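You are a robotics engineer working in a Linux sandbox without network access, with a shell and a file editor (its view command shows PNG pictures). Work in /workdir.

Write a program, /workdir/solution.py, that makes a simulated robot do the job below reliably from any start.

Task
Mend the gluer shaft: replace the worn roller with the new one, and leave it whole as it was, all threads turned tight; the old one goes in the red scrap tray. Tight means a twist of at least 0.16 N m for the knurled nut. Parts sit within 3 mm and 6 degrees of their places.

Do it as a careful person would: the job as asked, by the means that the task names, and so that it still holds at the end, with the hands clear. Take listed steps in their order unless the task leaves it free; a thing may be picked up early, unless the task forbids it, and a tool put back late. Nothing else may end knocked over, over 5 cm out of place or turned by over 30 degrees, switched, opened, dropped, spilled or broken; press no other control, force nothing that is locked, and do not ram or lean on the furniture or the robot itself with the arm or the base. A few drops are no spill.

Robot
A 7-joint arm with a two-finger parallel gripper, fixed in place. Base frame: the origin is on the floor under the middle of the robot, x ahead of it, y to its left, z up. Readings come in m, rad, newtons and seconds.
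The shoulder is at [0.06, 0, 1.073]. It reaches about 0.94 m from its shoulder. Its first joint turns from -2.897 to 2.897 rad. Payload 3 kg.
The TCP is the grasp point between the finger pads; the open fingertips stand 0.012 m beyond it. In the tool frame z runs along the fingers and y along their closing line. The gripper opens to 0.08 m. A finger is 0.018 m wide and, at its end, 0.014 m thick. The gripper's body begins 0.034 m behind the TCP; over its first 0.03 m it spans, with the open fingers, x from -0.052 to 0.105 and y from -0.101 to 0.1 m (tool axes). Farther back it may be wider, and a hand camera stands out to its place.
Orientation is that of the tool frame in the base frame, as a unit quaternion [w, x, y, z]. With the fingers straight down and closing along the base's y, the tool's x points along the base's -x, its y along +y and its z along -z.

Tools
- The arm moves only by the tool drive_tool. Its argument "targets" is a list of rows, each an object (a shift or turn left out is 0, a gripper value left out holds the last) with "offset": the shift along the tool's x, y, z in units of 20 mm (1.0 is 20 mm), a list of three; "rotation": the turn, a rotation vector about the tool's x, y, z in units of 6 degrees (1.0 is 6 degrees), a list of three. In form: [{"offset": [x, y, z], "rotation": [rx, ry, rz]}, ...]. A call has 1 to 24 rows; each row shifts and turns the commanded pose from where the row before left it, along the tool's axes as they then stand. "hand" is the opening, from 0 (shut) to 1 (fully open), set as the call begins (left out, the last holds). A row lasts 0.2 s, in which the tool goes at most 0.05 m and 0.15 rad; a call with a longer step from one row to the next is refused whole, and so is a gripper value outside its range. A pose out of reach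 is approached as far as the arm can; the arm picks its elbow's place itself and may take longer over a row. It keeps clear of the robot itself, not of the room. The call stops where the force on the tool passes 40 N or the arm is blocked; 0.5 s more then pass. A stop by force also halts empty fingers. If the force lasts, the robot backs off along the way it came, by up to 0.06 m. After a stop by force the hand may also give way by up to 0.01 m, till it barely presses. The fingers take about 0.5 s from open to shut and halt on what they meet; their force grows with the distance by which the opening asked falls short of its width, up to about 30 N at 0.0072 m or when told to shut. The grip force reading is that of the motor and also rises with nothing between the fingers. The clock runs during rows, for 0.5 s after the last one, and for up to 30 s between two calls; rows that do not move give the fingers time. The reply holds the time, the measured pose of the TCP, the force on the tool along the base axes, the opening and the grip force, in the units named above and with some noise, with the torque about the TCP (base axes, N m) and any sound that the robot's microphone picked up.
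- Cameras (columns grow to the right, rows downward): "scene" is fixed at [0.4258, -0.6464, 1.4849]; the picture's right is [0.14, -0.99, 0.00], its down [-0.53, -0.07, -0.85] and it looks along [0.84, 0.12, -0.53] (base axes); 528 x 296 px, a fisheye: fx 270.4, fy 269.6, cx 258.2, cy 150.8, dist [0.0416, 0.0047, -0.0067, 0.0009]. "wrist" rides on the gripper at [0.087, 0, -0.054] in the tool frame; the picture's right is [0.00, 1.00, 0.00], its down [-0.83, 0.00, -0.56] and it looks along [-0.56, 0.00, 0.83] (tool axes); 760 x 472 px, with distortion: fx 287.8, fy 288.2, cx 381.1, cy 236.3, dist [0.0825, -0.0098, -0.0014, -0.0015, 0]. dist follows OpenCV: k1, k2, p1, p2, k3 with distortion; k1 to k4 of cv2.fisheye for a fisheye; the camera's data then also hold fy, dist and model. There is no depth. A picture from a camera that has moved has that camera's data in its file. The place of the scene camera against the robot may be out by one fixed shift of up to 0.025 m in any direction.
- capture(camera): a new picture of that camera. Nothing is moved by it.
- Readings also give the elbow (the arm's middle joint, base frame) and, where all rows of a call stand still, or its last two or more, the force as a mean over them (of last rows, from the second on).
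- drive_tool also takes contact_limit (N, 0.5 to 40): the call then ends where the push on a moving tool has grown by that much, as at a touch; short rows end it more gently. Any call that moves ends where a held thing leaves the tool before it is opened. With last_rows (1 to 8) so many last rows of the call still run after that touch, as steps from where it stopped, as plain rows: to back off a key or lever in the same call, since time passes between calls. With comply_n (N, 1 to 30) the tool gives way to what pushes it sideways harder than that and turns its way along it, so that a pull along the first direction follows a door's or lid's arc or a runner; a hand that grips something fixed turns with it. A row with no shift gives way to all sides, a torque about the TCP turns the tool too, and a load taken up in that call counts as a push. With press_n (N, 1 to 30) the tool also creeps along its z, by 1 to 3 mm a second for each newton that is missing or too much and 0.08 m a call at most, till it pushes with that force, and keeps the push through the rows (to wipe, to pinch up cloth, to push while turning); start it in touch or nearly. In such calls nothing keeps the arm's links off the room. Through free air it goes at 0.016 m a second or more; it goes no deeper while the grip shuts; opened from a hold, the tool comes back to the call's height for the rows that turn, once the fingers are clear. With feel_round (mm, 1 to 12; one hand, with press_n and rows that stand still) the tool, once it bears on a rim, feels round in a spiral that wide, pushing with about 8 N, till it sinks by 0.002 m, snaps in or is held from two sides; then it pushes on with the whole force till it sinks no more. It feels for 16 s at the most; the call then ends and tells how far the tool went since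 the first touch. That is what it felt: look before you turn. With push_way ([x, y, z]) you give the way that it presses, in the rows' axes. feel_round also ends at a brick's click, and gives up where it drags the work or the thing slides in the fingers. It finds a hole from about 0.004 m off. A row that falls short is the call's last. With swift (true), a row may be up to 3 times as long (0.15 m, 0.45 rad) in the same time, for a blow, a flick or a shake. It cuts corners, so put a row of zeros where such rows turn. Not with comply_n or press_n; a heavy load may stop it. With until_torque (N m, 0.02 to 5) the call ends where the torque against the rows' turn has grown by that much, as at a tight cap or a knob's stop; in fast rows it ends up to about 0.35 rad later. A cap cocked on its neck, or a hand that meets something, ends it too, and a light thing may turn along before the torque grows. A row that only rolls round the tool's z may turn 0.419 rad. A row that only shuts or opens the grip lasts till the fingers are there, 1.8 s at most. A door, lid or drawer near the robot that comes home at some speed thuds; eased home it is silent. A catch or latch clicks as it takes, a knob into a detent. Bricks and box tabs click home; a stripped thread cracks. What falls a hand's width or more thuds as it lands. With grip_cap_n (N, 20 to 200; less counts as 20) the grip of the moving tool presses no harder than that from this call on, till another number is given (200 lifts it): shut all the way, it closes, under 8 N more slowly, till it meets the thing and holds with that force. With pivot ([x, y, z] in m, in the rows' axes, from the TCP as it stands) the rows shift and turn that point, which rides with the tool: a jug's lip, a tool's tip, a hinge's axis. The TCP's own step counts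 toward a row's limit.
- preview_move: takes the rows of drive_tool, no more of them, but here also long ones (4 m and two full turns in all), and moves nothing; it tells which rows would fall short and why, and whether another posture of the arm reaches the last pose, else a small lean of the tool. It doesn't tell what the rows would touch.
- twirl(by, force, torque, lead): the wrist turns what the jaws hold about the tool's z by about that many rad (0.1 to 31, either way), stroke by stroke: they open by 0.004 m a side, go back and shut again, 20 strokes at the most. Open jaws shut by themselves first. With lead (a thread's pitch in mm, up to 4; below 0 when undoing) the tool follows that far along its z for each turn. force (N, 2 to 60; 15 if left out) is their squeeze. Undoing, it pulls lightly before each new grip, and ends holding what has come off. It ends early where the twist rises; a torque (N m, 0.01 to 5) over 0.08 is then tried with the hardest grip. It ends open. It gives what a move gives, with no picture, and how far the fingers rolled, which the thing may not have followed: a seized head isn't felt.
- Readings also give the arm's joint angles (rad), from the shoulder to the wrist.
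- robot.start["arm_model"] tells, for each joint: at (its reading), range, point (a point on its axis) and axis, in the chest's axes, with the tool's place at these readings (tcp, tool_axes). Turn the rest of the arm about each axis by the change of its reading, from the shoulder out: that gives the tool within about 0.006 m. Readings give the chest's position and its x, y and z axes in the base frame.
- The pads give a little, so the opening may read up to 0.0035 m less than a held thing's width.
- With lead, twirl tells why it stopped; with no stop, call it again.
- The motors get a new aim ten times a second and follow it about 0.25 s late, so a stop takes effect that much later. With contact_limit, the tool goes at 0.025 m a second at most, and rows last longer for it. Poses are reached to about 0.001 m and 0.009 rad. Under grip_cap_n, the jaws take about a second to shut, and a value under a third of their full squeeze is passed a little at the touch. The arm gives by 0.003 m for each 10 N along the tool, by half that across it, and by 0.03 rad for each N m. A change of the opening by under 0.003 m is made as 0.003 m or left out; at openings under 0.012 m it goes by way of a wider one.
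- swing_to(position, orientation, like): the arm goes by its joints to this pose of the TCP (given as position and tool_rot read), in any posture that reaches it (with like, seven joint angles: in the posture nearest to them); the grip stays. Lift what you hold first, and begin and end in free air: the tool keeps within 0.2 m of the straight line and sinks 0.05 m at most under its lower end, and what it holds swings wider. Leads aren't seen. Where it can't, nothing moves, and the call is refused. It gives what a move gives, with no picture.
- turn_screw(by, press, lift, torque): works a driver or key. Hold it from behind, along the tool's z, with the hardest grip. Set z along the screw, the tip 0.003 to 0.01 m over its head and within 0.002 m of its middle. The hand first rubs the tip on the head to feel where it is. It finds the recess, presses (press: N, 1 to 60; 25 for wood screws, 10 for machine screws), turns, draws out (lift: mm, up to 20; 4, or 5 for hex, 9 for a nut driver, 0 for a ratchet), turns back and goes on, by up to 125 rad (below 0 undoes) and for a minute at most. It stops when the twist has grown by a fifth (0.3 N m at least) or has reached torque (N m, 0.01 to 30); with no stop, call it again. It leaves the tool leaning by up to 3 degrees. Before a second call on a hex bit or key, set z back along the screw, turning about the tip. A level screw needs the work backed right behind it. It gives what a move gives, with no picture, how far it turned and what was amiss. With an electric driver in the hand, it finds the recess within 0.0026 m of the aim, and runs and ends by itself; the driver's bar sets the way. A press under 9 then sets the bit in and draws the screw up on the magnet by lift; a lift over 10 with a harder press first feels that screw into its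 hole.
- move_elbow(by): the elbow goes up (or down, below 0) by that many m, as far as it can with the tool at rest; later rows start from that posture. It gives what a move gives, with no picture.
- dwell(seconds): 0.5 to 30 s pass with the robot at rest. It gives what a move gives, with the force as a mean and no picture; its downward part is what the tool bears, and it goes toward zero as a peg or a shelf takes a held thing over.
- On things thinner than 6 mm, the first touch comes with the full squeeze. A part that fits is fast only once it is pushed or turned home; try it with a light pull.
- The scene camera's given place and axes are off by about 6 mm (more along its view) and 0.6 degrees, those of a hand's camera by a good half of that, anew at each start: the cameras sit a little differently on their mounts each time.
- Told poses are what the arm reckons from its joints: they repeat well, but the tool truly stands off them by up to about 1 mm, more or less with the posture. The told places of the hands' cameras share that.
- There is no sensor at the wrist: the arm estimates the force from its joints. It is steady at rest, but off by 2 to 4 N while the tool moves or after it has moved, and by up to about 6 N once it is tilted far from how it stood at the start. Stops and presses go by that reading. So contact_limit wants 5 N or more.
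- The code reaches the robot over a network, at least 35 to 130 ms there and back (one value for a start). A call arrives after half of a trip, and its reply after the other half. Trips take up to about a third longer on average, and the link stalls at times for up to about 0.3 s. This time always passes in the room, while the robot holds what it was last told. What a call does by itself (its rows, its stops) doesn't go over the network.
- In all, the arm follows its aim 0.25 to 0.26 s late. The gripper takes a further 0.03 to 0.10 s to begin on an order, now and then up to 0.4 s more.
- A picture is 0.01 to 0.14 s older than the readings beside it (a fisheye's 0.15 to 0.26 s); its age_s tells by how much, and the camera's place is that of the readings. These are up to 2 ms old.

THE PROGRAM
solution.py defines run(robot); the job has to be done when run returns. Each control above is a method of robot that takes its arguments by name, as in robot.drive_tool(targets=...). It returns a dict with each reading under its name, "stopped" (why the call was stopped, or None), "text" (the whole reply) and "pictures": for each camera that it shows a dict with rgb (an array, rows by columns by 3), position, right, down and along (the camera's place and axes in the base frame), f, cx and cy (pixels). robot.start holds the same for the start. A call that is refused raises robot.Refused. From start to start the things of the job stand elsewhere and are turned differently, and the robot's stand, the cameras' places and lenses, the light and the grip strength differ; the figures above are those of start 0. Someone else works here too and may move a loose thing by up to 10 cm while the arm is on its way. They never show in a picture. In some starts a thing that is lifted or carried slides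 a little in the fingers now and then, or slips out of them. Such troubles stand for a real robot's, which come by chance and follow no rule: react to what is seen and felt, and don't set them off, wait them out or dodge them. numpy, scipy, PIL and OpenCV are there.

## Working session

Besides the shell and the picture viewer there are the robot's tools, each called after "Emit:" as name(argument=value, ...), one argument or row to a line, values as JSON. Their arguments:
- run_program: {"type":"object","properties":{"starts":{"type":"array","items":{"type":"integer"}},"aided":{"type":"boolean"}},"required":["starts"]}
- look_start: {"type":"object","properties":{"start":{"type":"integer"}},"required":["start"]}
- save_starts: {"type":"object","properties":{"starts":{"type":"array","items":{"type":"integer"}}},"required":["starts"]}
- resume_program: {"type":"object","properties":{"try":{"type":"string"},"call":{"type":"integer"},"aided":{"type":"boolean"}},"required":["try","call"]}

Start 0 reads:
time: 0.0
position: [0.4566, 0.0209, 1.1118]
tool_rot: [0.0, 0.0, 1.0, 0.0]
ft_force: [0.0, -0.1, 0.0]
torque: [0.01, 0.0, 0.0]
grip_width: 0.0799
grip_force: 0.1
joint angles: [0.04, -0.494, 0.01, 2.459, 0.005, 1.176, 0.047]
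elbow: [-0.017, -0.002, 1.3899]
chest position: [0.0, 0.0, 1.0729]
chest axes: [[1.0, 0.0, 0.0], [0.0, 1.0, 0.0], [0.0, 0.0, 1.0]]
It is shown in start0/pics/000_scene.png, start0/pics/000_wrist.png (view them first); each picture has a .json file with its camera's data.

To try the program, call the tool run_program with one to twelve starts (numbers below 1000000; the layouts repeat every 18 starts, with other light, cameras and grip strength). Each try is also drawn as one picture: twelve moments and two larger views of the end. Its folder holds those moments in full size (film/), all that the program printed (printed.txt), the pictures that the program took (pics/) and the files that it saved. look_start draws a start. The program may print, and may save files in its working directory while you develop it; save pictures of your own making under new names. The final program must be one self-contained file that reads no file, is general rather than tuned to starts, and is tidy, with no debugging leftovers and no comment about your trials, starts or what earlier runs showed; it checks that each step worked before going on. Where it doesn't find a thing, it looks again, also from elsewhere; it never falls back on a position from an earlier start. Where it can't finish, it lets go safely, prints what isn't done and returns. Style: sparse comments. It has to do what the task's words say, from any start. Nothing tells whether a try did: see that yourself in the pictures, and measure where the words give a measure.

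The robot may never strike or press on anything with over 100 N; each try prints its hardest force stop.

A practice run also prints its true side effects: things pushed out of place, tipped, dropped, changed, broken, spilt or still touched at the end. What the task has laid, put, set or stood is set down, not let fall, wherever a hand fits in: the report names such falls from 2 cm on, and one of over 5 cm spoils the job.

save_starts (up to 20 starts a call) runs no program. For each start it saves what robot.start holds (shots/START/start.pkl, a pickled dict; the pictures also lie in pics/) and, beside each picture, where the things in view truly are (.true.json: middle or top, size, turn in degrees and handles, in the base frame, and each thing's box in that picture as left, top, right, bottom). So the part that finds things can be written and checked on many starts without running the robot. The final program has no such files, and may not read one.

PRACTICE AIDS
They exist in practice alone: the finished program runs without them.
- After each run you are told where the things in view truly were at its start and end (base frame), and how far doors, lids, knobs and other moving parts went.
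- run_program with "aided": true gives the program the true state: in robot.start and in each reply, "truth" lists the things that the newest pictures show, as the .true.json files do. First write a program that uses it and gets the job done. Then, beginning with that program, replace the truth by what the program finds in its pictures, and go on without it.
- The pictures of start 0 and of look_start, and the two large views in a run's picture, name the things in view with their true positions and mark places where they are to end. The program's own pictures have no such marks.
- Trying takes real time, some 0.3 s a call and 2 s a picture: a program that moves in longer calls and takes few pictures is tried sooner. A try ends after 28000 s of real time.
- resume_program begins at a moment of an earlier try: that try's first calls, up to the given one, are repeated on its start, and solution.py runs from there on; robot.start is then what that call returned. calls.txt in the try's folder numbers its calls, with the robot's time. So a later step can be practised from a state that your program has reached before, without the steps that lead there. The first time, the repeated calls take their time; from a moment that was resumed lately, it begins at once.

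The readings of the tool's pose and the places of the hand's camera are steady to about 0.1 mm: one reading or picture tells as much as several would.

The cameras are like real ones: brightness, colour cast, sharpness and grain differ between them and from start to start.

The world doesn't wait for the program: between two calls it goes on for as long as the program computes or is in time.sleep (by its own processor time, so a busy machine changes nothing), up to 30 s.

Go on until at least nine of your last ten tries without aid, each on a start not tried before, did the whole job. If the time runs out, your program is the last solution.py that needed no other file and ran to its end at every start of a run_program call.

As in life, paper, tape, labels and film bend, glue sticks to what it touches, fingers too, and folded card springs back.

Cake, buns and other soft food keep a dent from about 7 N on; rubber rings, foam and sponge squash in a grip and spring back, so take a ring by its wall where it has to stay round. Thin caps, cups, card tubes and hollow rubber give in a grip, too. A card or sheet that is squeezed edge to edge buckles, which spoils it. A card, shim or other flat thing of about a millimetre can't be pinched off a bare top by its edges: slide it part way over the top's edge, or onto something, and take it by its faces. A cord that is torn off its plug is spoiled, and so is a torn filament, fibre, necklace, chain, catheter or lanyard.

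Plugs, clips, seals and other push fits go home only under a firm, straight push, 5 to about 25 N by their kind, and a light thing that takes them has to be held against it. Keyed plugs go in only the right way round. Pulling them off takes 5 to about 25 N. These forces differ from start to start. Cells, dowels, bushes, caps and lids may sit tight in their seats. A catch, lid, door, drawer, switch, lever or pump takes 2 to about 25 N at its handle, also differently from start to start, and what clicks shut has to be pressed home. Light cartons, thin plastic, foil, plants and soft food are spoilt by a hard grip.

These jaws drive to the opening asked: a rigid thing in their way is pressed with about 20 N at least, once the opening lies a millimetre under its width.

```bash
cd /workdir; ls -laR . | head -50; cat start0/pics/*.json; nproc; python3 -c "import cv2, scipy, numpy; print(cv2.__version__, scipy.__version__, numpy.__version__)"
```

```text
.:
total 16
drwxr-xr-x  4 agent agent 4096 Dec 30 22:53 .
drwxr-xr-x 22 root  root  4096 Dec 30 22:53 ..
drwxr-xr-x  2 agent agent 4096 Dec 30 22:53 pics
drwxr-xr-x  3 agent agent 4096 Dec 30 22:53 start0

./pics:
total 8
drwxr-xr-x 2 agent agent 4096 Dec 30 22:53 .
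drwxr-xr-x 4 agent agent 4096 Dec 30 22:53 ..

./start0:
total 12
drwxr-xr-x 3 agent agent 4096 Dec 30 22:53 .
drwxr-xr-x 4 agent agent 4096 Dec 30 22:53 ..
drwxr-xr-x 2 agent agent 4096 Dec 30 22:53 pics

./start0/pics:
total 764
drwxr-xr-x 2 agent agent   4096 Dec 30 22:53 .
drwxr-xr-x 3 agent agent   4096 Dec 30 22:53 ..
-rw-r--r-- 1 agent agent    275 Jan  1  1970 000_scene.json
-rw-r--r-- 1 agent agent 261175 Jan  1  1970 000_scene.png
-rw-r--r-- 1 agent agent    277 Jan  1  1970 000_wrist.json
-rw-r--r-- 1 agent agent 502366 Jan  1  1970 000_wrist.png
{"position": [0.4258, -0.6464, 1.4849], "right": [0.1382, -0.9904, 0.0], "down": [-0.5283, -0.0737, -0.8458], "along": [0.8377, 0.1169, -0.5335], "f": 270.4, "cx": 258.2, "cy": 150.8, "fy": 269.6, "dist": [0.0416, 0.0047, -0.0067, 0.0009], "model": "fisheye", "age_s": 0.184}{"position": [0.3693, 0.0209, 1.1656], "right": [-0.0001, 1.0, -0.0008], "down": [0.8277, 0.0006, 0.5611], "along": [0.5611, -0.0006, -0.8277], "f": 287.8, "cx": 381.1, "cy": 236.3, "fy": 288.2, "dist": [0.0825, -0.0098, -0.0014, -0.0015, 0], "model": "radial", "age_s": 0.131}2
4.12.0 1.16.1 2.3.5
```

View /workdir/start0/pics/000_scene.png

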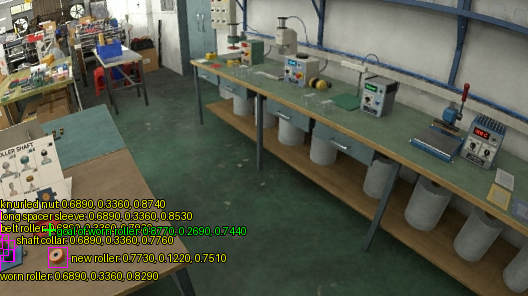

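View /workdir/start0/pics/000_wrist.png

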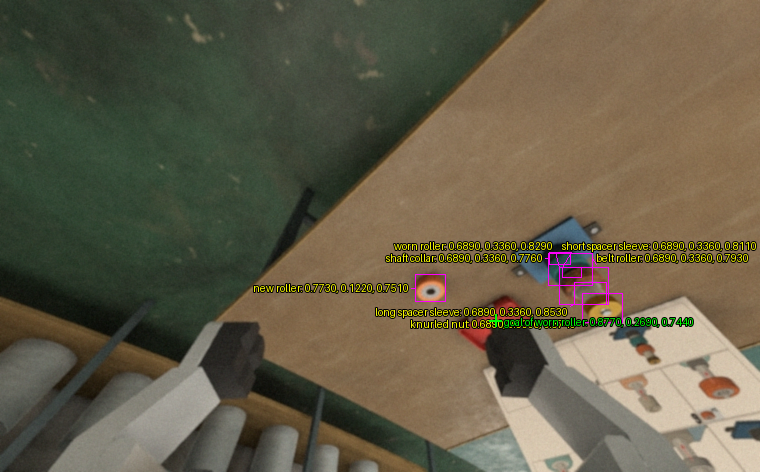

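Emit:
save_starts(
  starts=[0,1,2,3,4,5,6,7,8,9,10,11,12,13,14,15,16,17],
)

```text
shots/0: start.pkl, pics/000_scene.true.json, pics/000_wrist.true.json
shots/1: start.pkl, pics/000_scene.true.json, pics/000_wrist.true.json
shots/2: start.pkl, pics/000_scene.true.json, pics/000_wrist.true.json
shots/3: start.pkl, pics/000_scene.true.json, pics/000_wrist.true.json
shots/4: start.pkl, pics/000_scene.true.json, pics/000_wrist.true.json
shots/5: start.pkl, pics/000_scene.true.json, pics/000_wrist.true.json
shots/6: start.pkl, pics/000_scene.true.json, pics/000_wrist.true.json
shots/7: start.pkl, pics/000_scene.true.json, pics/000_wrist.true.json
shots/8: start.pkl, pics/000_scene.true.json, pics/000_wrist.true.json
shots/9: start.pkl, pics/000_scene.true.json, pics/000_wrist.true.json
shots/10: start.pkl, pics/000_scene.true.json, pics/000_wrist.true.json
shots/11: start.pkl, pics/000_scene.true.json, pics/000_wrist.true.json
shots/12: start.pkl, pics/000_scene.true.json, pics/000_wrist.true.json
shots/13: start.pkl, pics/000_scene.true.json, pics/000_wrist.true.json
shots/14: start.pkl, pics/000_scene.true.json, pics/000_wrist.true.json
shots/15: start.pkl, pics/000_scene.true.json, pics/000_wrist.true.json
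shots/16: start.pkl, pics/000_scene.true.json, pics/000_wrist.true.json
shots/17: start.pkl, pics/000_scene.true.json, pics/000_wrist.true.json
```

```bash
cd /workdir; ls -R shots/0; cat shots/0/pics/000_wrist.true.json; echo; cat shots/0/pics/000_scene.true.json; python3 -c "
import pickle
d=pickle.load(open('shots/0/start.pkl','rb'))
for k,v in d.items():
    if k=='pictures':
        for c,p in v.items(): print(c,{a:(b if a!='rgb' else b.shape) for a,b in p.items()})
    else: print(k,v)
"
```

```text
shots/0:
pics
start.pkl

shots/0/pics:
000_scene.json
000_scene.png
000_scene.true.json
000_wrist.json
000_wrist.png
000_wrist.true.json
{"time_s": 0.0, "things": [{"name": "shaft collar", "centre": [0.689, 0.336, 0.776], "size": [0.04, 0.04, 0.012], "yaw": -45.0, "tilt": 0, "foot_top_z": [0.77, 0.782], "box": [549, 252, 570, 264]}, {"name": "belt roller", "centre": [0.689, 0.336, 0.793], "size": [0.056, 0.056, 0.022], "yaw": -45.0, "tilt": 0, "foot_top_z": [0.782, 0.804], "box": [548, 253, 592, 285]}, {"name": "short spacer sleeve", "centre": [0.689, 0.336, 0.811], "size": [0.032, 0.032, 0.014], "yaw": -45.0, "tilt": 0, "foot_top_z": [0.804, 0.818], "box": [562, 267, 581, 277]}, {"name": "new roller", "centre": [0.773, 0.122, 0.751], "size": [0.056, 0.056, 0.022], "yaw": 125.0, "tilt": 0, "foot_top_z": [0.74, 0.762], "box": [415, 274, 445, 301]}, {"name": "long spacer sleeve", "centre": [0.689, 0.336, 0.853], "size": [0.032, 0.032, 0.026], "yaw": -45.0, "tilt": 0, "foot_top_z": [0.84, 0.866], "box": [574, 282, 606, 304]}, {"name": "knurled nut", "centre": [0.689, 0.336, 0.874], "size": [0.04, 0.04, 0.014], "yaw": -45.0, "tilt": 0, "foot_top_z": [0.867, 0.881], "box": [582, 293, 622, 322]}, {"name": "worn roller", "centre": [0.689, 0.336, 0.829], "size": [0.056, 0.056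, 0.022], "yaw": -45.0, "tilt": 0, "foot_top_z": [0.818, 0.84], "box": [559, 267, 608, 304]}, {"name": "red scrap tray", "top": [0.877, 0.269, 0.744], "size": [0.124, 0.094], "yaw": -45.0}]}
{"time_s": 0.0, "things": [{"name": "shaft collar", "centre": [0.689, 0.336, 0.776], "size": [0.04, 0.04, 0.012], "yaw": -45.0, "tilt": 0, "foot_top_z": [0.77, 0.782], "box": [3, 249, 13, 261]}, {"name": "belt roller", "centre": [0.689, 0.336, 0.793], "size": [0.056, 0.056, 0.022], "yaw": -45.0, "tilt": 0, "foot_top_z": [0.782, 0.804], "box": [-5, 240, 14, 261]}, {"name": "short spacer sleeve", "centre": [0.689, 0.336, 0.811], "size": [0.032, 0.032, 0.014], "yaw": -45.0, "tilt": 0, "foot_top_z": [0.804, 0.818]}, {"name": "new roller", "centre": [0.773, 0.122, 0.751], "size": [0.056, 0.056, 0.022], "yaw": 125.0, "tilt": 0, "foot_top_z": [0.74, 0.762], "box": [48, 247, 67, 267]}, {"name": "long spacer sleeve", "centre": [0.689, 0.336, 0.853], "size": [0.032, 0.032, 0.026], "yaw": -45.0, "tilt": 0, "foot_top_z": [0.84, 0.866], "box": [-9, 234, 2, 248]}, {"name": "knurled nut", "centre": [0.689, 0.336, 0.874], "size": [0.04, 0.04, 0.014], "yaw": -45.0, "tilt": 0, "foot_top_z": [0.867, 0.881], "box": [-14, 229, -1, 244]}, {"name": "worn roller", "centre": [0.689, 0.336, 0.829], "size": [0.056, 0.056, 0.022], "yaw": -45.0, "tilt": 0, "foot_top_z": [0.818, 0.84], "box": [-10, 234, 8, 255]}, {"name": "red scrap tray", "top": [0.877, 0.269, 0.744], "size": [0.124, 0.094], "yaw": -45.0}]}stopped None
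text time: 0.0
position: [0.4566, 0.0209, 1.1118]
tool_rot: [0.0, 0.0, 1.0, 0.0]
ft_force: [0.0, -0.1, 0.0]
torque: [0.01, 0.0, 0.0]
grip_width: 0.0799
grip_force: 0.1
joint angles: [0.04, -0.494, 0.01, 2.459, 0.005, 1.176, 0.047]
elbow: [-0.017, -0.002, 1.3899]
chest position: [0.0, 0.0, 1.0729]
chest axes: [[1.0, 0.0, 0.0], [0.0, 1.0, 0.0], [0.0, 0.0, 1.0]]
time 0.0
position [0.4566, 0.0209, 1.1118]
tool_rot [0.0, 0.0, 1.0, 0.0]
ft_force [0.0, -0.1, 0.0]
torque [0.01, 0.0, 0.0]
grip_width 0.0799
grip_force 0.1
joint angles [0.04, -0.494, 0.01, 2.459, 0.005, 1.176, 0.047]
elbow [-0.017, -0.002, 1.3899]
chest position [0.0, 0.0, 1.0729]
chest axes [[1.0, 0.0, 0.0], [0.0, 1.0, 0.0], [0.0, 0.0, 1.0]]
scene {'position': array([ 0.4258, -0.6464,  1.4849]), 'right': array([ 0.1382, -0.9904,  0.    ]), 'down': array([-0.5283, -0.0737, -0.8458]), 'along': array([ 0.8377,  0.1169, -0.5335]), 'f': 270.4, 'cx': 258.2, 'cy': 150.8, 'fy': 269.6, 'dist': array([ 0.0416,  0.0047, -0.0067,  0.0009]), 'model': 'fisheye', 'age_s': 0.184, 'rgb': (296, 528, 3)}
wrist {'position': array([0.3693, 0.0209, 1.1656]), 'right': array([-1.e-04,  1.e+00, -8.e-04]), 'down': array([8.277e-01, 6.000e-04, 5.611e-01]), 'along': array([ 5.611e-01, -6.000e-04, -8.277e-01]), 'f': 287.8, 'cx': 381.1, 'cy': 236.3, 'fy': 288.2, 'dist': array([ 0.0825, -0.0098, -0.0014, -0.0015,  0.    ]), 'model': 'radial', 'age_s': 0.131, 'rgb': (472, 760, 3)}
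arm_model {'at': [0.04084, -0.49358, 0.0103, 2.45882, 0.00593, 1.17722, 0.04782], 'range': [[-2.86234, 2.86234], [-1.72788, 1.72788], [-2.86234, 2.86234], [0.10472, 3.03687], [-2.86234, 2.86234], [-0.57596, 3.12414], [-3.64774, 2.07694]], 'point': [[0.06, 0.0, 0.0], [0.06, 0.0, 0.0], [-0.0896, -0.0061, 0.2783], [-0.017, -0.0023, 0.3174], [0.3687, 0.0167, 0.246], [0.3687, 0.0167, 0.246], [0.4565, 0.0209, 0.1389]], 'axis': [[0.0, 0.0, 1.0], [-0.0409, 0.9992, 0.0], [-0.4734, -0.0194, 0.8806], [-0.05, 0.9987, -0.0049], [0.9222, 0.0443, -0.3842], [-0.0478, 0.9989, 0.0005], [-0.0007, 0.0005, -1.0]], 'slides': [False, False, False, False, False, False, False], 'tcp': [0.4565, 0.021, 0.0389], 'tool_axes': [[-1.0, 0.0001, 0.0007], [0.0001, 1.0, 0.0005], [-0.0007, 0.0005, -1.0]]}
```

```bash
cd /workdir; python3 -c "
import pickle,json
for s in range(18):
    d=pickle.load(open(f'shots/{s}/start.pkl','rb'))
    print('==',s,d['position'],d['tool_rot'],d['chest position'],d['joint angles'])
    print('  scene',d['pictures']['scene']['position'],d['pictures']['scene']['along'],d['pictures']['scene']['rgb'].shape, d['pictures']['wrist']['rgb'].shape, d['pictures']['wrist']['f'],d['pictures']['wrist']['position'],d['pictures']['wrist']['along'])
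    T={}
    for c in ['scene','wrist']:
        for t in json.load(open(f'shots/{s}/pics/000_{c}.true.json'))['things']:
            T[t['name']]=t
    for n,t in sorted(T.items(),key=lambda x:x[1].get('centre',x[1].get('top'))[2]):
        print('   ',n,t.get('centre',t.get('top')),t['size'],t['yaw'],t.get('foot_top_z'))
"
```

```text
== 0 [0.4566, 0.0209, 1.1118] [0.0, 0.0, 1.0, 0.0] [0.0, 0.0, 1.0729] [0.04, -0.494, 0.01, 2.459, 0.005, 1.176, 0.047]
  scene [ 0.4258 -0.6464  1.4849] [ 0.8377  0.1169 -0.5335] (296, 528, 3) (472, 760, 3) 287.8 [0.3693 0.0209 1.1656] [ 5.611e-01 -6.000e-04 -8.277e-01]
    red scrap tray [0.877, 0.269, 0.744] [0.124, 0.094] -45.0 None
    new roller [0.773, 0.122, 0.751] [0.056, 0.056, 0.022] 125.0 [0.74, 0.762]
    shaft collar [0.689, 0.336, 0.776] [0.04, 0.04, 0.012] -45.0 [0.77, 0.782]
    belt roller [0.689, 0.336, 0.793] [0.056, 0.056, 0.022] -45.0 [0.782, 0.804]
    short spacer sleeve [0.689, 0.336, 0.811] [0.032, 0.032, 0.014] -45.0 [0.804, 0.818]
    worn roller [0.689, 0.336, 0.829] [0.056, 0.056, 0.022] -45.0 [0.818, 0.84]
    long spacer sleeve [0.689, 0.336, 0.853] [0.032, 0.032, 0.026] -45.0 [0.84, 0.866]
    knurled nut [0.689, 0.336, 0.874] [0.04, 0.04, 0.014] -45.0 [0.867, 0.881]
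== 1 [0.1484, 0.3625, 1.1308] [0.0, 0.0, 1.0, 0.0] [0.0, 0.0002, 1.073] [1.332, -0.583, -0.002, 2.478, 0.0, 1.246, 1.332]
  scene [0.4007 0.6533 1.4706] [ 0.0244  0.1084 -0.9938] (296, 528, 3) (472, 760, 3) 287.8 [0.062  0.3629 1.1845] [ 0.5634 -0.0012 -0.8262]
    red scrap tray [0.482, 0.631, 0.744] [0.124, 0.094] 120.0 None
    new roller [0.49, 0.444, 0.751] [0.056, 0.056, 0.022] -101.0 [0.74, 0.762]
    belt roller [0.3, 0.575, 0.793] [0.056, 0.056, 0.022] 0.0 [0.782, 0.804]
    worn roller [0.3, 0.575, 0.829] [0.056, 0.056, 0.022] 0.0 [0.818, 0.84]
    long spacer sleeve [0.3, 0.575, 0.853] [0.032, 0.032, 0.026] 0.0 [0.84, 0.866]
    knurled nut [0.3, 0.575, 0.874] [0.04, 0.04, 0.014] 0.0 [0.867, 0.881]
== 2 [0.5296, -0.1163, 1.1168] [0.0, 0.001, 1.0, 0.0] [-0.0, -0.0, 1.073] [-0.061, -0.227, -0.169, 2.199, -0.042, 1.166, -0.208]
  scene [ 0.4302 -0.4984  1.3356] [ 0.9816  0.0517 -0.184 ] (296, 528, 3) (472, 760, 3) 287.8 [ 0.4429 -0.1163  1.1704] [ 0.5628 -0.0009 -0.8266]
    red scrap tray [0.76, -0.13, 0.744] [0.124, 0.094] -90.0 None
    new roller [0.601, -0.075, 0.751] [0.056, 0.056, 0.022] -86.0 [0.74, 0.762]
    scrap tray [0.76, -0.13, 0.752] [0.13, 0.1, 0.025] -90.0 [0.74, 0.765]
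    shaft collar [0.675, 0.05, 0.776] [0.04, 0.04, 0.012] -90.0 [0.77, 0.782]
    belt roller [0.675, 0.05, 0.793] [0.056, 0.056, 0.022] -90.0 [0.782, 0.804]
    short spacer sleeve [0.675, 0.05, 0.811] [0.032, 0.032, 0.014] -90.0 [0.804, 0.818]
    worn roller [0.675, 0.05, 0.829] [0.056, 0.056, 0.022] -90.0 [0.818, 0.84]
    long spacer sleeve [0.675, 0.05, 0.853] [0.032, 0.032, 0.026] -90.0 [0.84, 0.866]
    knurled nut [0.675, 0.05, 0.874] [0.04, 0.04, 0.014] -90.0 [0.867, 0.881]
== 3 [0.4364, 0.166, 1.1644] [0.0, 0.0, 1.0, 0.0] [0.0003, -0.0, 1.0731] [0.386, -0.468, 0.024, 2.302, 0.012, 1.307, 0.405]
  scene [ 0.2165 -0.4772  1.4808] [-0.112   0.7372 -0.6664] (296, 528, 3) (472, 760, 3) 287.8 [0.3496 0.166  1.2181] [ 5.630e-01 -4.000e-04 -8.265e-01]
    red scrap tray [0.779, -0.155, 0.744] [0.124, 0.094] 102.0 None
    new roller [0.578, -0.173, 0.751] [0.056, 0.056, 0.022] 67.0 [0.74, 0.762]
    shaft collar [0.725, 0.0, 0.776] [0.04, 0.04, 0.012] -90.0 [0.77, 0.782]
    belt roller [0.725, 0.0, 0.793] [0.056, 0.056, 0.022] -90.0 [0.782, 0.804]
    worn roller [0.725, 0.0, 0.829] [0.056, 0.056, 0.022] -90.0 [0.818, 0.84]
    long spacer sleeve [0.725, 0.0, 0.853] [0.032, 0.032, 0.026] -90.0 [0.84, 0.866]
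    knurled nut [0.725, 0.0, 0.874] [0.04, 0.04, 0.014] -90.0 [0.867, 0.881]
== 4 [0.305, 0.4694, 1.0966] [0.0, 0.0, 1.0, 0.0] [0.0002, -0.0001, 1.073] [1.054, -0.073, 0.035, 2.087, 0.002, 1.126, 1.087]
  scene [ 0.4138 -0.4822  1.4802] [ 0.4458  0.5775 -0.6839] (296, 528, 3) (472, 760, 3) 287.8 [0.2188 0.4689 1.1497] [ 0.5624 -0.002  -0.8268]
    red scrap tray [0.155, 0.551, 0.744] [0.124, 0.094] -114.0 None
    new roller [0.023, 0.492, 0.751] [0.056, 0.056, 0.022] 96.0 [0.74, 0.762]
    scrap tray [0.155, 0.551, 0.752] [0.13, 0.1, 0.025] -114.0 [0.74, 0.765]
    belt roller [0.0, 0.575, 0.793] [0.056, 0.056, 0.022] 0.0 [0.782, 0.804]
    worn roller [0.0, 0.575, 0.829] [0.056, 0.056, 0.022] 0.0 [0.818, 0.84]
    long spacer sleeve [0.0, 0.575, 0.853] [0.032, 0.032, 0.026] 0.0 [0.84, 0.866]
    knurled nut [0.0, 0.575, 0.874] [0.04, 0.04, 0.014] 0.0 [0.867, 0.881]
== 5 [0.2672, 0.4919, 1.1368] [0.0, 0.001, 1.0, 0.0] [-0.0, -0.0002, 1.0729] [1.161, -0.082, 0.01, 1.995, 0.002, 1.229, 1.173]
  scene [ 0.3748 -0.4892  1.4871] [-0.8156  0.3511 -0.4599] (296, 528, 3) (472, 760, 3) 287.8 [0.1808 0.4917 1.1907] [ 5.614e-01 -8.000e-04 -8.276e-01]
    red scrap tray [0.247, 0.629, 0.744] [0.124, 0.094] 69.0 None
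    new roller [0.303, 0.766, 0.751] [0.056, 0.056, 0.022] 139.0 [0.74, 0.762]
    scrap tray [0.247, 0.629, 0.752] [0.13, 0.1, 0.025] 69.0 [0.74, 0.765]
    belt roller [0.15, 0.725, 0.793] [0.056, 0.056, 0.022] 0.0 [0.782, 0.804]
    worn roller [0.15, 0.725, 0.829] [0.056, 0.056, 0.022] 0.0 [0.818, 0.84]
    long spacer sleeve [0.15, 0.725, 0.853] [0.032, 0.032, 0.026] 0.0 [0.84, 0.866]
    knurled nut [0.15, 0.725, 0.874] [0.04, 0.04, 0.014] 0.0 [0.867, 0.881]
== 6 [0.4786, 0.2315, 1.1354] [-0.001, 0.0, 1.0, -0.001] [-0.0002, 0.0003, 1.073] [0.48, -0.25, 0.023, 2.176, 0.005, 1.215, 0.501]
  scene [ 0.0753 -0.4968  1.3239] [ 0.8202  0.1061 -0.5621] (296, 528, 3) (472, 760, 3) 287.8 [0.3917 0.2316 1.1891] [ 5.603e-01 -6.000e-04 -8.283e-01]
    red scrap tray [0.665, 0.481, 0.744] [0.124, 0.094] -45.0 None
    new roller [0.584, 0.374, 0.751] [0.056, 0.056, 0.022] -58.0 [0.74, 0.762]
    shaft collar [0.477, 0.548, 0.776] [0.04, 0.04, 0.012] -45.0 [0.77, 0.782]
    belt roller [0.477, 0.548, 0.793] [0.056, 0.056, 0.022] -45.0 [0.782, 0.804]
    short spacer sleeve [0.477, 0.548, 0.811] [0.032, 0.032, 0.014] -45.0 [0.804, 0.818]
    worn roller [0.477, 0.548, 0.829] [0.056, 0.056, 0.022] -45.0 [0.818, 0.84]
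    long spacer sleeve [0.477, 0.548, 0.853] [0.032, 0.032, 0.026] -45.0 [0.84, 0.866]
    knurled nut [0.477, 0.548, 0.874] [0.04, 0.04, 0.014] -45.0 [0.867, 0.881]
== 7 [0.4358, 0.0355, 1.106] [0.0, 0.0, 1.0, 0.0] [0.0001, -0.0002, 1.073] [0.087, -0.557, 0.007, 2.522, 0.003, 1.175, 0.093]
  scene [0.4202 0.4811 1.4876] [ 0.6543 -0.6124 -0.4436] (296, 528, 3) (472, 760, 3) 287.8 [0.3488 0.0353 1.1597] [ 5.623e-01  2.000e-04 -8.269e-01]
    red scrap tray [0.677, 0.41, 0.744] [0.124, 0.094] -6.0 None
    new roller [0.555, 0.485, 0.751] [0.056, 0.056, 0.022] -30.0 [0.74, 0.762]
    shaft collar [0.583, 0.583, 0.776] [0.04, 0.04, 0.012] -45.0 [0.77, 0.782]
    belt roller [0.583, 0.583, 0.793] [0.056, 0.056, 0.022] -45.0 [0.782, 0.804]
    short spacer sleeve [0.583, 0.583, 0.811] [0.032, 0.032, 0.014] -45.0 [0.804, 0.818]
    worn roller [0.583, 0.583, 0.829] [0.056, 0.056, 0.022] -45.0 [0.818, 0.84]
    long spacer sleeve [0.583, 0.583, 0.853] [0.032, 0.032, 0.026] -45.0 [0.84, 0.866]
    knurled nut [0.583, 0.583, 0.874] [0.04, 0.04, 0.014] -45.0 [0.867, 0.881]
== 8 [0.2778, 0.4035, 1.1422] [0.0, 0.0, 1.0, -0.001] [-0.0001, 0.0001, 1.0731] [1.169, -0.314, -0.082, 2.222, -0.028, 1.234, 1.1]
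  scene [ 0.245  -0.4907  1.3258] [ 0.8094  0.3022 -0.5035] (296, 528, 3) (472, 760, 3) 287.8 [0.1913 0.4034 1.1958] [ 5.621e-01 -8.000e-04 -8.271e-01]
    red scrap tray [0.665, 0.481, 0.744] [0.124, 0.094] -45.0 None
    new roller [0.457, 0.417, 0.751] [0.056, 0.056, 0.022] -82.0 [0.74, 0.762]
    shaft collar [0.477, 0.548, 0.776] [0.04, 0.04, 0.012] -45.0 [0.77, 0.782]
    belt roller [0.477, 0.548, 0.793] [0.056, 0.056, 0.022] -45.0 [0.782, 0.804]
    short spacer sleeve [0.477, 0.548, 0.811] [0.032, 0.032, 0.014] -45.0 [0.804, 0.818]
    worn roller [0.477, 0.548, 0.829] [0.056, 0.056, 0.022] -45.0 [0.818, 0.84]
    long spacer sleeve [0.477, 0.548, 0.853] [0.032, 0.032, 0.026] -45.0 [0.84, 0.866]
    knurled nut [0.477, 0.548, 0.874] [0.04, 0.04, 0.014] -45.0 [0.867, 0.881]
== 9 [0.3257, 0.3625, 1.136] [0.0, 0.0, 1.0, 0.0] [-0.0, 0.0001, 1.073] [0.908, -0.339, 0.026, 2.264, 0.01, 1.218, 0.93]
  scene [ 0.3915 -0.4706  1.3449] [-0.2761  0.954   0.1172] (296, 528, 3) (472, 760, 3) 287.8 [0.2392 0.3622 1.1896] [ 5.618e-01  2.000e-04 -8.272e-01]
    red scrap tray [0.516, 0.163, 0.744] [0.124, 0.094] -165.0 None
    new roller [0.6, -0.032, 0.751] [0.056, 0.056, 0.022] -168.0 [0.74, 0.762]
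    shaft collar [0.625, 0.25, 0.776] [0.04, 0.04, 0.012] -90.0 [0.77, 0.782]
    belt roller [0.625, 0.25, 0.793] [0.056, 0.056, 0.022] -90.0 [0.782, 0.804]
    short spacer sleeve [0.625, 0.25, 0.811] [0.032, 0.032, 0.014] -90.0 [0.804, 0.818]
    worn roller [0.625, 0.25, 0.829] [0.056, 0.056, 0.022] -90.0 [0.818, 0.84]
    long spacer sleeve [0.625, 0.25, 0.853] [0.032, 0.032, 0.026] -90.0 [0.84, 0.866]
    knurled nut [0.625, 0.25, 0.874] [0.04, 0.04, 0.014] -90.0 [0.867, 0.881]
== 10 [0.1268, 0.4109, 1.1605] [-0.001, 0.001, 1.0, -0.001] [0.0001, -0.0001, 1.073] [1.353, -0.45, 0.047, 2.299, 0.023, 1.297, 1.389]
  scene [0.0773 0.4935 1.4886] [ 0.8863 -0.2097 -0.4128] (296, 528, 3) (472, 760, 3) 287.8 [0.0403 0.4116 1.2146] [ 0.5608 -0.0009 -0.8281]
    red scrap tray [0.544, 0.349, 0.744] [0.124, 0.094] -41.0 None
    new roller [0.575, 0.588, 0.751] [0.056, 0.056, 0.022] 100.0 [0.74, 0.762]
    shaft collar [0.407, 0.548, 0.776] [0.04, 0.04, 0.012] -45.0 [0.77, 0.782]
    belt roller [0.407, 0.548, 0.793] [0.056, 0.056, 0.022] -45.0 [0.782, 0.804]
    worn roller [0.407, 0.548, 0.829] [0.056, 0.056, 0.022] -45.0 [0.818, 0.84]
    long spacer sleeve [0.407, 0.548, 0.853] [0.032, 0.032, 0.026] -45.0 [0.84, 0.866]
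    knurled nut [0.407, 0.548, 0.874] [0.04, 0.04, 0.014] -45.0 [0.867, 0.881]
== 11 [0.0453, 0.4426, 1.0941] [0.0, -0.001, 1.0, 0.0] [-0.0, 0.0001, 1.0731] [1.068, -0.382, 0.49, 2.363, 0.195, 1.126, 1.442]
  scene [ 0.2401 -0.635   1.3233] [ 0.6526  0.4852 -0.582 ] (296, 528, 3) (472, 760, 3) 287.8 [-0.041   0.4422  1.1477] [ 0.5627  0.001  -0.8267]
    red scrap tray [0.626, 0.369, 0.744] [0.124, 0.094] -155.0 None
    new roller [0.343, 0.436, 0.751] [0.056, 0.056, 0.022] -72.0 [0.74, 0.762]
    shaft collar [0.477, 0.477, 0.776] [0.04, 0.04, 0.012] -45.0 [0.77, 0.782]
    belt roller [0.477, 0.477, 0.793] [0.056, 0.056, 0.022] -45.0 [0.782, 0.804]
    short spacer sleeve [0.477, 0.477, 0.811] [0.032, 0.032, 0.014] -45.0 [0.804, 0.818]
    worn roller [0.477, 0.477, 0.829] [0.056, 0.056, 0.022] -45.0 [0.818, 0.84]
    long spacer sleeve [0.477, 0.477, 0.853] [0.032, 0.032, 0.026] -45.0 [0.84, 0.866]
    knurled nut [0.477, 0.477, 0.874] [0.04, 0.04, 0.014] -45.0 [0.867, 0.881]
== 12 [0.4536, 0.1501, 1.1621] [0.0, 0.0, 1.0, 0.0] [-0.0, 0.0002, 1.0732] [0.309, -0.436, 0.047, 2.283, 0.021, 1.297, 0.347]
  scene [ 0.0584 -0.4703  1.5026] [0.2697 0.962  0.043 ] (296, 528, 3) (472, 760, 3) 287.8 [0.3672 0.1504 1.216 ] [ 0.5621 -0.0016 -0.8271]
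    red scrap tray [0.877, 0.269, 0.744] [0.124, 0.094] -45.0 None
    new roller [0.799, 0.161, 0.751] [0.056, 0.056, 0.022] 114.0 [0.74, 0.762]
    belt roller [0.689, 0.336, 0.793] [0.056, 0.056, 0.022] -45.0 [0.782, 0.804]
    worn roller [0.689, 0.336, 0.829] [0.056, 0.056, 0.022] -45.0 [0.818, 0.84]
    long spacer sleeve [0.689, 0.336, 0.853] [0.032, 0.032, 0.026] -45.0 [0.84, 0.866]
    knurled nut [0.689, 0.336, 0.874] [0.04, 0.04, 0.014] -45.0 [0.867, 0.881]
== 13 [0.5462, -0.0025, 1.1698] [0.0, 0.0, 1.0, 0.0] [-0.0, -0.0, 1.0731] [0.0, -0.237, -0.005, 2.079, -0.002, 1.302, -0.005]
  scene [ 0.0473 -0.621   1.3312] [-0.0865  0.9408 -0.3278] (296, 528, 3) (472, 760, 3) 287.8 [ 0.4596 -0.0026  1.2234] [ 0.5629 -0.0009 -0.8265]
    red scrap tray [0.81, -0.18, 0.744] [0.124, 0.094] -90.0 None
    new roller [0.614, -0.088, 0.751] [0.056, 0.056, 0.022] -39.0 [0.74, 0.762]
    shaft collar [0.725, 0.0, 0.776] [0.04, 0.04, 0.012] -90.0 [0.77, 0.782]
    belt roller [0.725, 0.0, 0.793] [0.056, 0.056, 0.022] -90.0 [0.782, 0.804]
    short spacer sleeve [0.725, 0.0, 0.811] [0.032, 0.032, 0.014] -90.0 [0.804, 0.818]
    worn roller [0.725, 0.0, 0.829] [0.056, 0.056, 0.022] -90.0 [0.818, 0.84]
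    long spacer sleeve [0.725, 0.0, 0.853] [0.032, 0.032, 0.026] -90.0 [0.84, 0.866]
    knurled nut [0.725, 0.0, 0.874] [0.04, 0.04, 0.014] -90.0 [0.867, 0.881]
== 14 [0.5286, 0.1743, 1.14] [-0.001, 0.0, 1.0, -0.002] [0.0002, -0.0001, 1.0731] [0.351, -0.183, 0.005, 2.098, -0.002, 1.232, 0.358]
  scene [ 0.2359 -0.4963  1.4751] [ 0.5155  0.1202 -0.8484] (296, 528, 3) (472, 760, 3) 287.8 [0.4424 0.1747 1.1938] [ 0.5597 -0.0027 -0.8286]
    red scrap tray [0.76, 0.22, 0.744] [0.124, 0.094] -90.0 None
    new roller [0.611, 0.222, 0.751] [0.056, 0.056, 0.022] 144.0 [0.74, 0.762]
    belt roller [0.675, 0.4, 0.793] [0.056, 0.056, 0.022] -90.0 [0.782, 0.804]
    worn roller [0.675, 0.4, 0.829] [0.056, 0.056, 0.022] -90.0 [0.818, 0.84]
    long spacer sleeve [0.675, 0.4, 0.853] [0.032, 0.032, 0.026] -90.0 [0.84, 0.866]
    knurled nut [0.675, 0.4, 0.874] [0.04, 0.04, 0.014] -90.0 [0.867, 0.881]
== 15 [0.3537, 0.1694, 1.0955] [0.0, 0.0, 1.0, 0.0] [-0.0, -0.0001, 1.0733] [0.482, -0.684, 0.035, 2.639, 0.024, 1.187, 0.501]
  scene [0.4139 0.5068 1.4747] [ 0.452   0.2216 -0.864 ] (296, 528, 3) (472, 760, 3) 287.8 [0.2672 0.1698 1.1492] [ 5.620e-01 -6.000e-04 -8.272e-01]
    red scrap tray [0.665, 0.481, 0.744] [0.124, 0.094] -45.0 None
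    new roller [0.481, 0.413, 0.751] [0.056, 0.056, 0.022] -90.0 [0.74, 0.762]
    shaft collar [0.477, 0.548, 0.776] [0.04, 0.04, 0.012] -45.0 [0.77, 0.782]
    belt roller [0.477, 0.548, 0.793] [0.056, 0.056, 0.022] -45.0 [0.782, 0.804]
    short spacer sleeve [0.477, 0.548, 0.811] [0.032, 0.032, 0.014] -45.0 [0.804, 0.818]
    worn roller [0.477, 0.548, 0.829] [0.056, 0.056, 0.022] -45.0 [0.818, 0.84]
    long spacer sleeve [0.477, 0.548, 0.853] [0.032, 0.032, 0.026] -45.0 [0.84, 0.866]
    knurled nut [0.477, 0.548, 0.874] [0.04, 0.04, 0.014] -45.0 [0.867, 0.881]
== 16 [0.3662, 0.3185, 1.1252] [0.0, 0.0, 1.0, 0.0] [-0.0001, -0.0, 1.073] [0.796, -0.358, 0.009, 2.309, 0.003, 1.19, 0.803]
  scene [ 0.0694 -0.492   1.4787] [ 0.6284  0.2591 -0.7335] (296, 528, 3) (472, 760, 3) 287.8 [0.28   0.3182 1.1788] [ 5.612e-01 -4.000e-04 -8.277e-01]
    red scrap tray [0.325, 0.48, 0.744] [0.124, 0.094] 47.0 None
    new roller [0.283, 0.622, 0.751] [0.056, 0.056, 0.022] 31.0 [0.74, 0.762]
    scrap tray [0.325, 0.48, 0.752] [0.13, 0.1, 0.025] 47.0 [0.74, 0.765]
    belt roller [0.194, 0.689, 0.793] [0.056, 0.056, 0.022] -45.0 [0.782, 0.804]
    worn roller [0.194, 0.689, 0.829] [0.056, 0.056, 0.022] -45.0 [0.818, 0.84]
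    long spacer sleeve [0.194, 0.689, 0.853] [0.032, 0.032, 0.026] -45.0 [0.84, 0.866]
    knurled nut [0.194, 0.689, 0.874] [0.04, 0.04, 0.014] -45.0 [0.867, 0.881]
== 17 [0.4419, 0.0783, 1.0829] [0.0, 0.0, 1.0, 0.0] [0.0002, -0.0001, 1.0729] [0.182, -0.497, 0.019, 2.538, 0.01, 1.101, 0.194]
  scene [0.426  0.6395 1.4885] [ 0.8417 -0.342  -0.4178] (296, 528, 3) (472, 760, 3) 287.8 [0.3548 0.0778 1.1368] [ 0.5626  0.0015 -0.8268]
    red scrap tray [0.735, 0.481, 0.744] [0.124, 0.094] -45.0 None
    new roller [0.609, 0.351, 0.751] [0.056, 0.056, 0.022] -162.0 [0.74, 0.762]
    shaft collar [0.548, 0.548, 0.776] [0.04, 0.04, 0.012] -45.0 [0.77, 0.782]
    belt roller [0.548, 0.548, 0.793] [0.056, 0.056, 0.022] -45.0 [0.782, 0.804]
    short spacer sleeve [0.548, 0.548, 0.811] [0.032, 0.032, 0.014] -45.0 [0.804, 0.818]
    worn roller [0.548, 0.548, 0.829] [0.056, 0.056, 0.022] -45.0 [0.818, 0.84]
    knurled nut [0.548, 0.548, 0.874] [0.04, 0.04, 0.014] -45.0 [0.867, 0.881]
```

```bash
cd /workdir; python3 -c "
import cv2,numpy as np
ims=[cv2.imread(f'shots/{s}/pics/000_wrist.png') for s in range(18)]
print([i.shape for i in ims])
for k in range(3):
    a=[cv2.resize(i,(760,472)) for i in ims[k*6:k*6+6]]
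    cv2.imwrite(f'/tmp/w{k}.png',np.vstack([np.hstack(a[0:2]),np.hstack(a[2:4]),np.hstack(a[4:6])]))
ims=[cv2.resize(cv2.imread(f'shots/{s}/pics/000_scene.png'),(528,296)) for s in range(18)]
cv2.imwrite('/tmp/s.png',np.vstack([np.hstack(ims[i*3:i*3+3]) for i in range(6)]))
"
```

```text
[(472, 760, 3), (472, 760, 3), (472, 760, 3), (472, 760, 3), (472, 760, 3), (472, 760, 3), (472, 760, 3), (472, 760, 3), (472, 760, 3), (472, 760, 3), (472, 760, 3), (472, 760, 3), (472, 760, 3), (472, 760, 3), (472, 760, 3), (472, 760, 3), (472, 760, 3), (472, 760, 3)]
```

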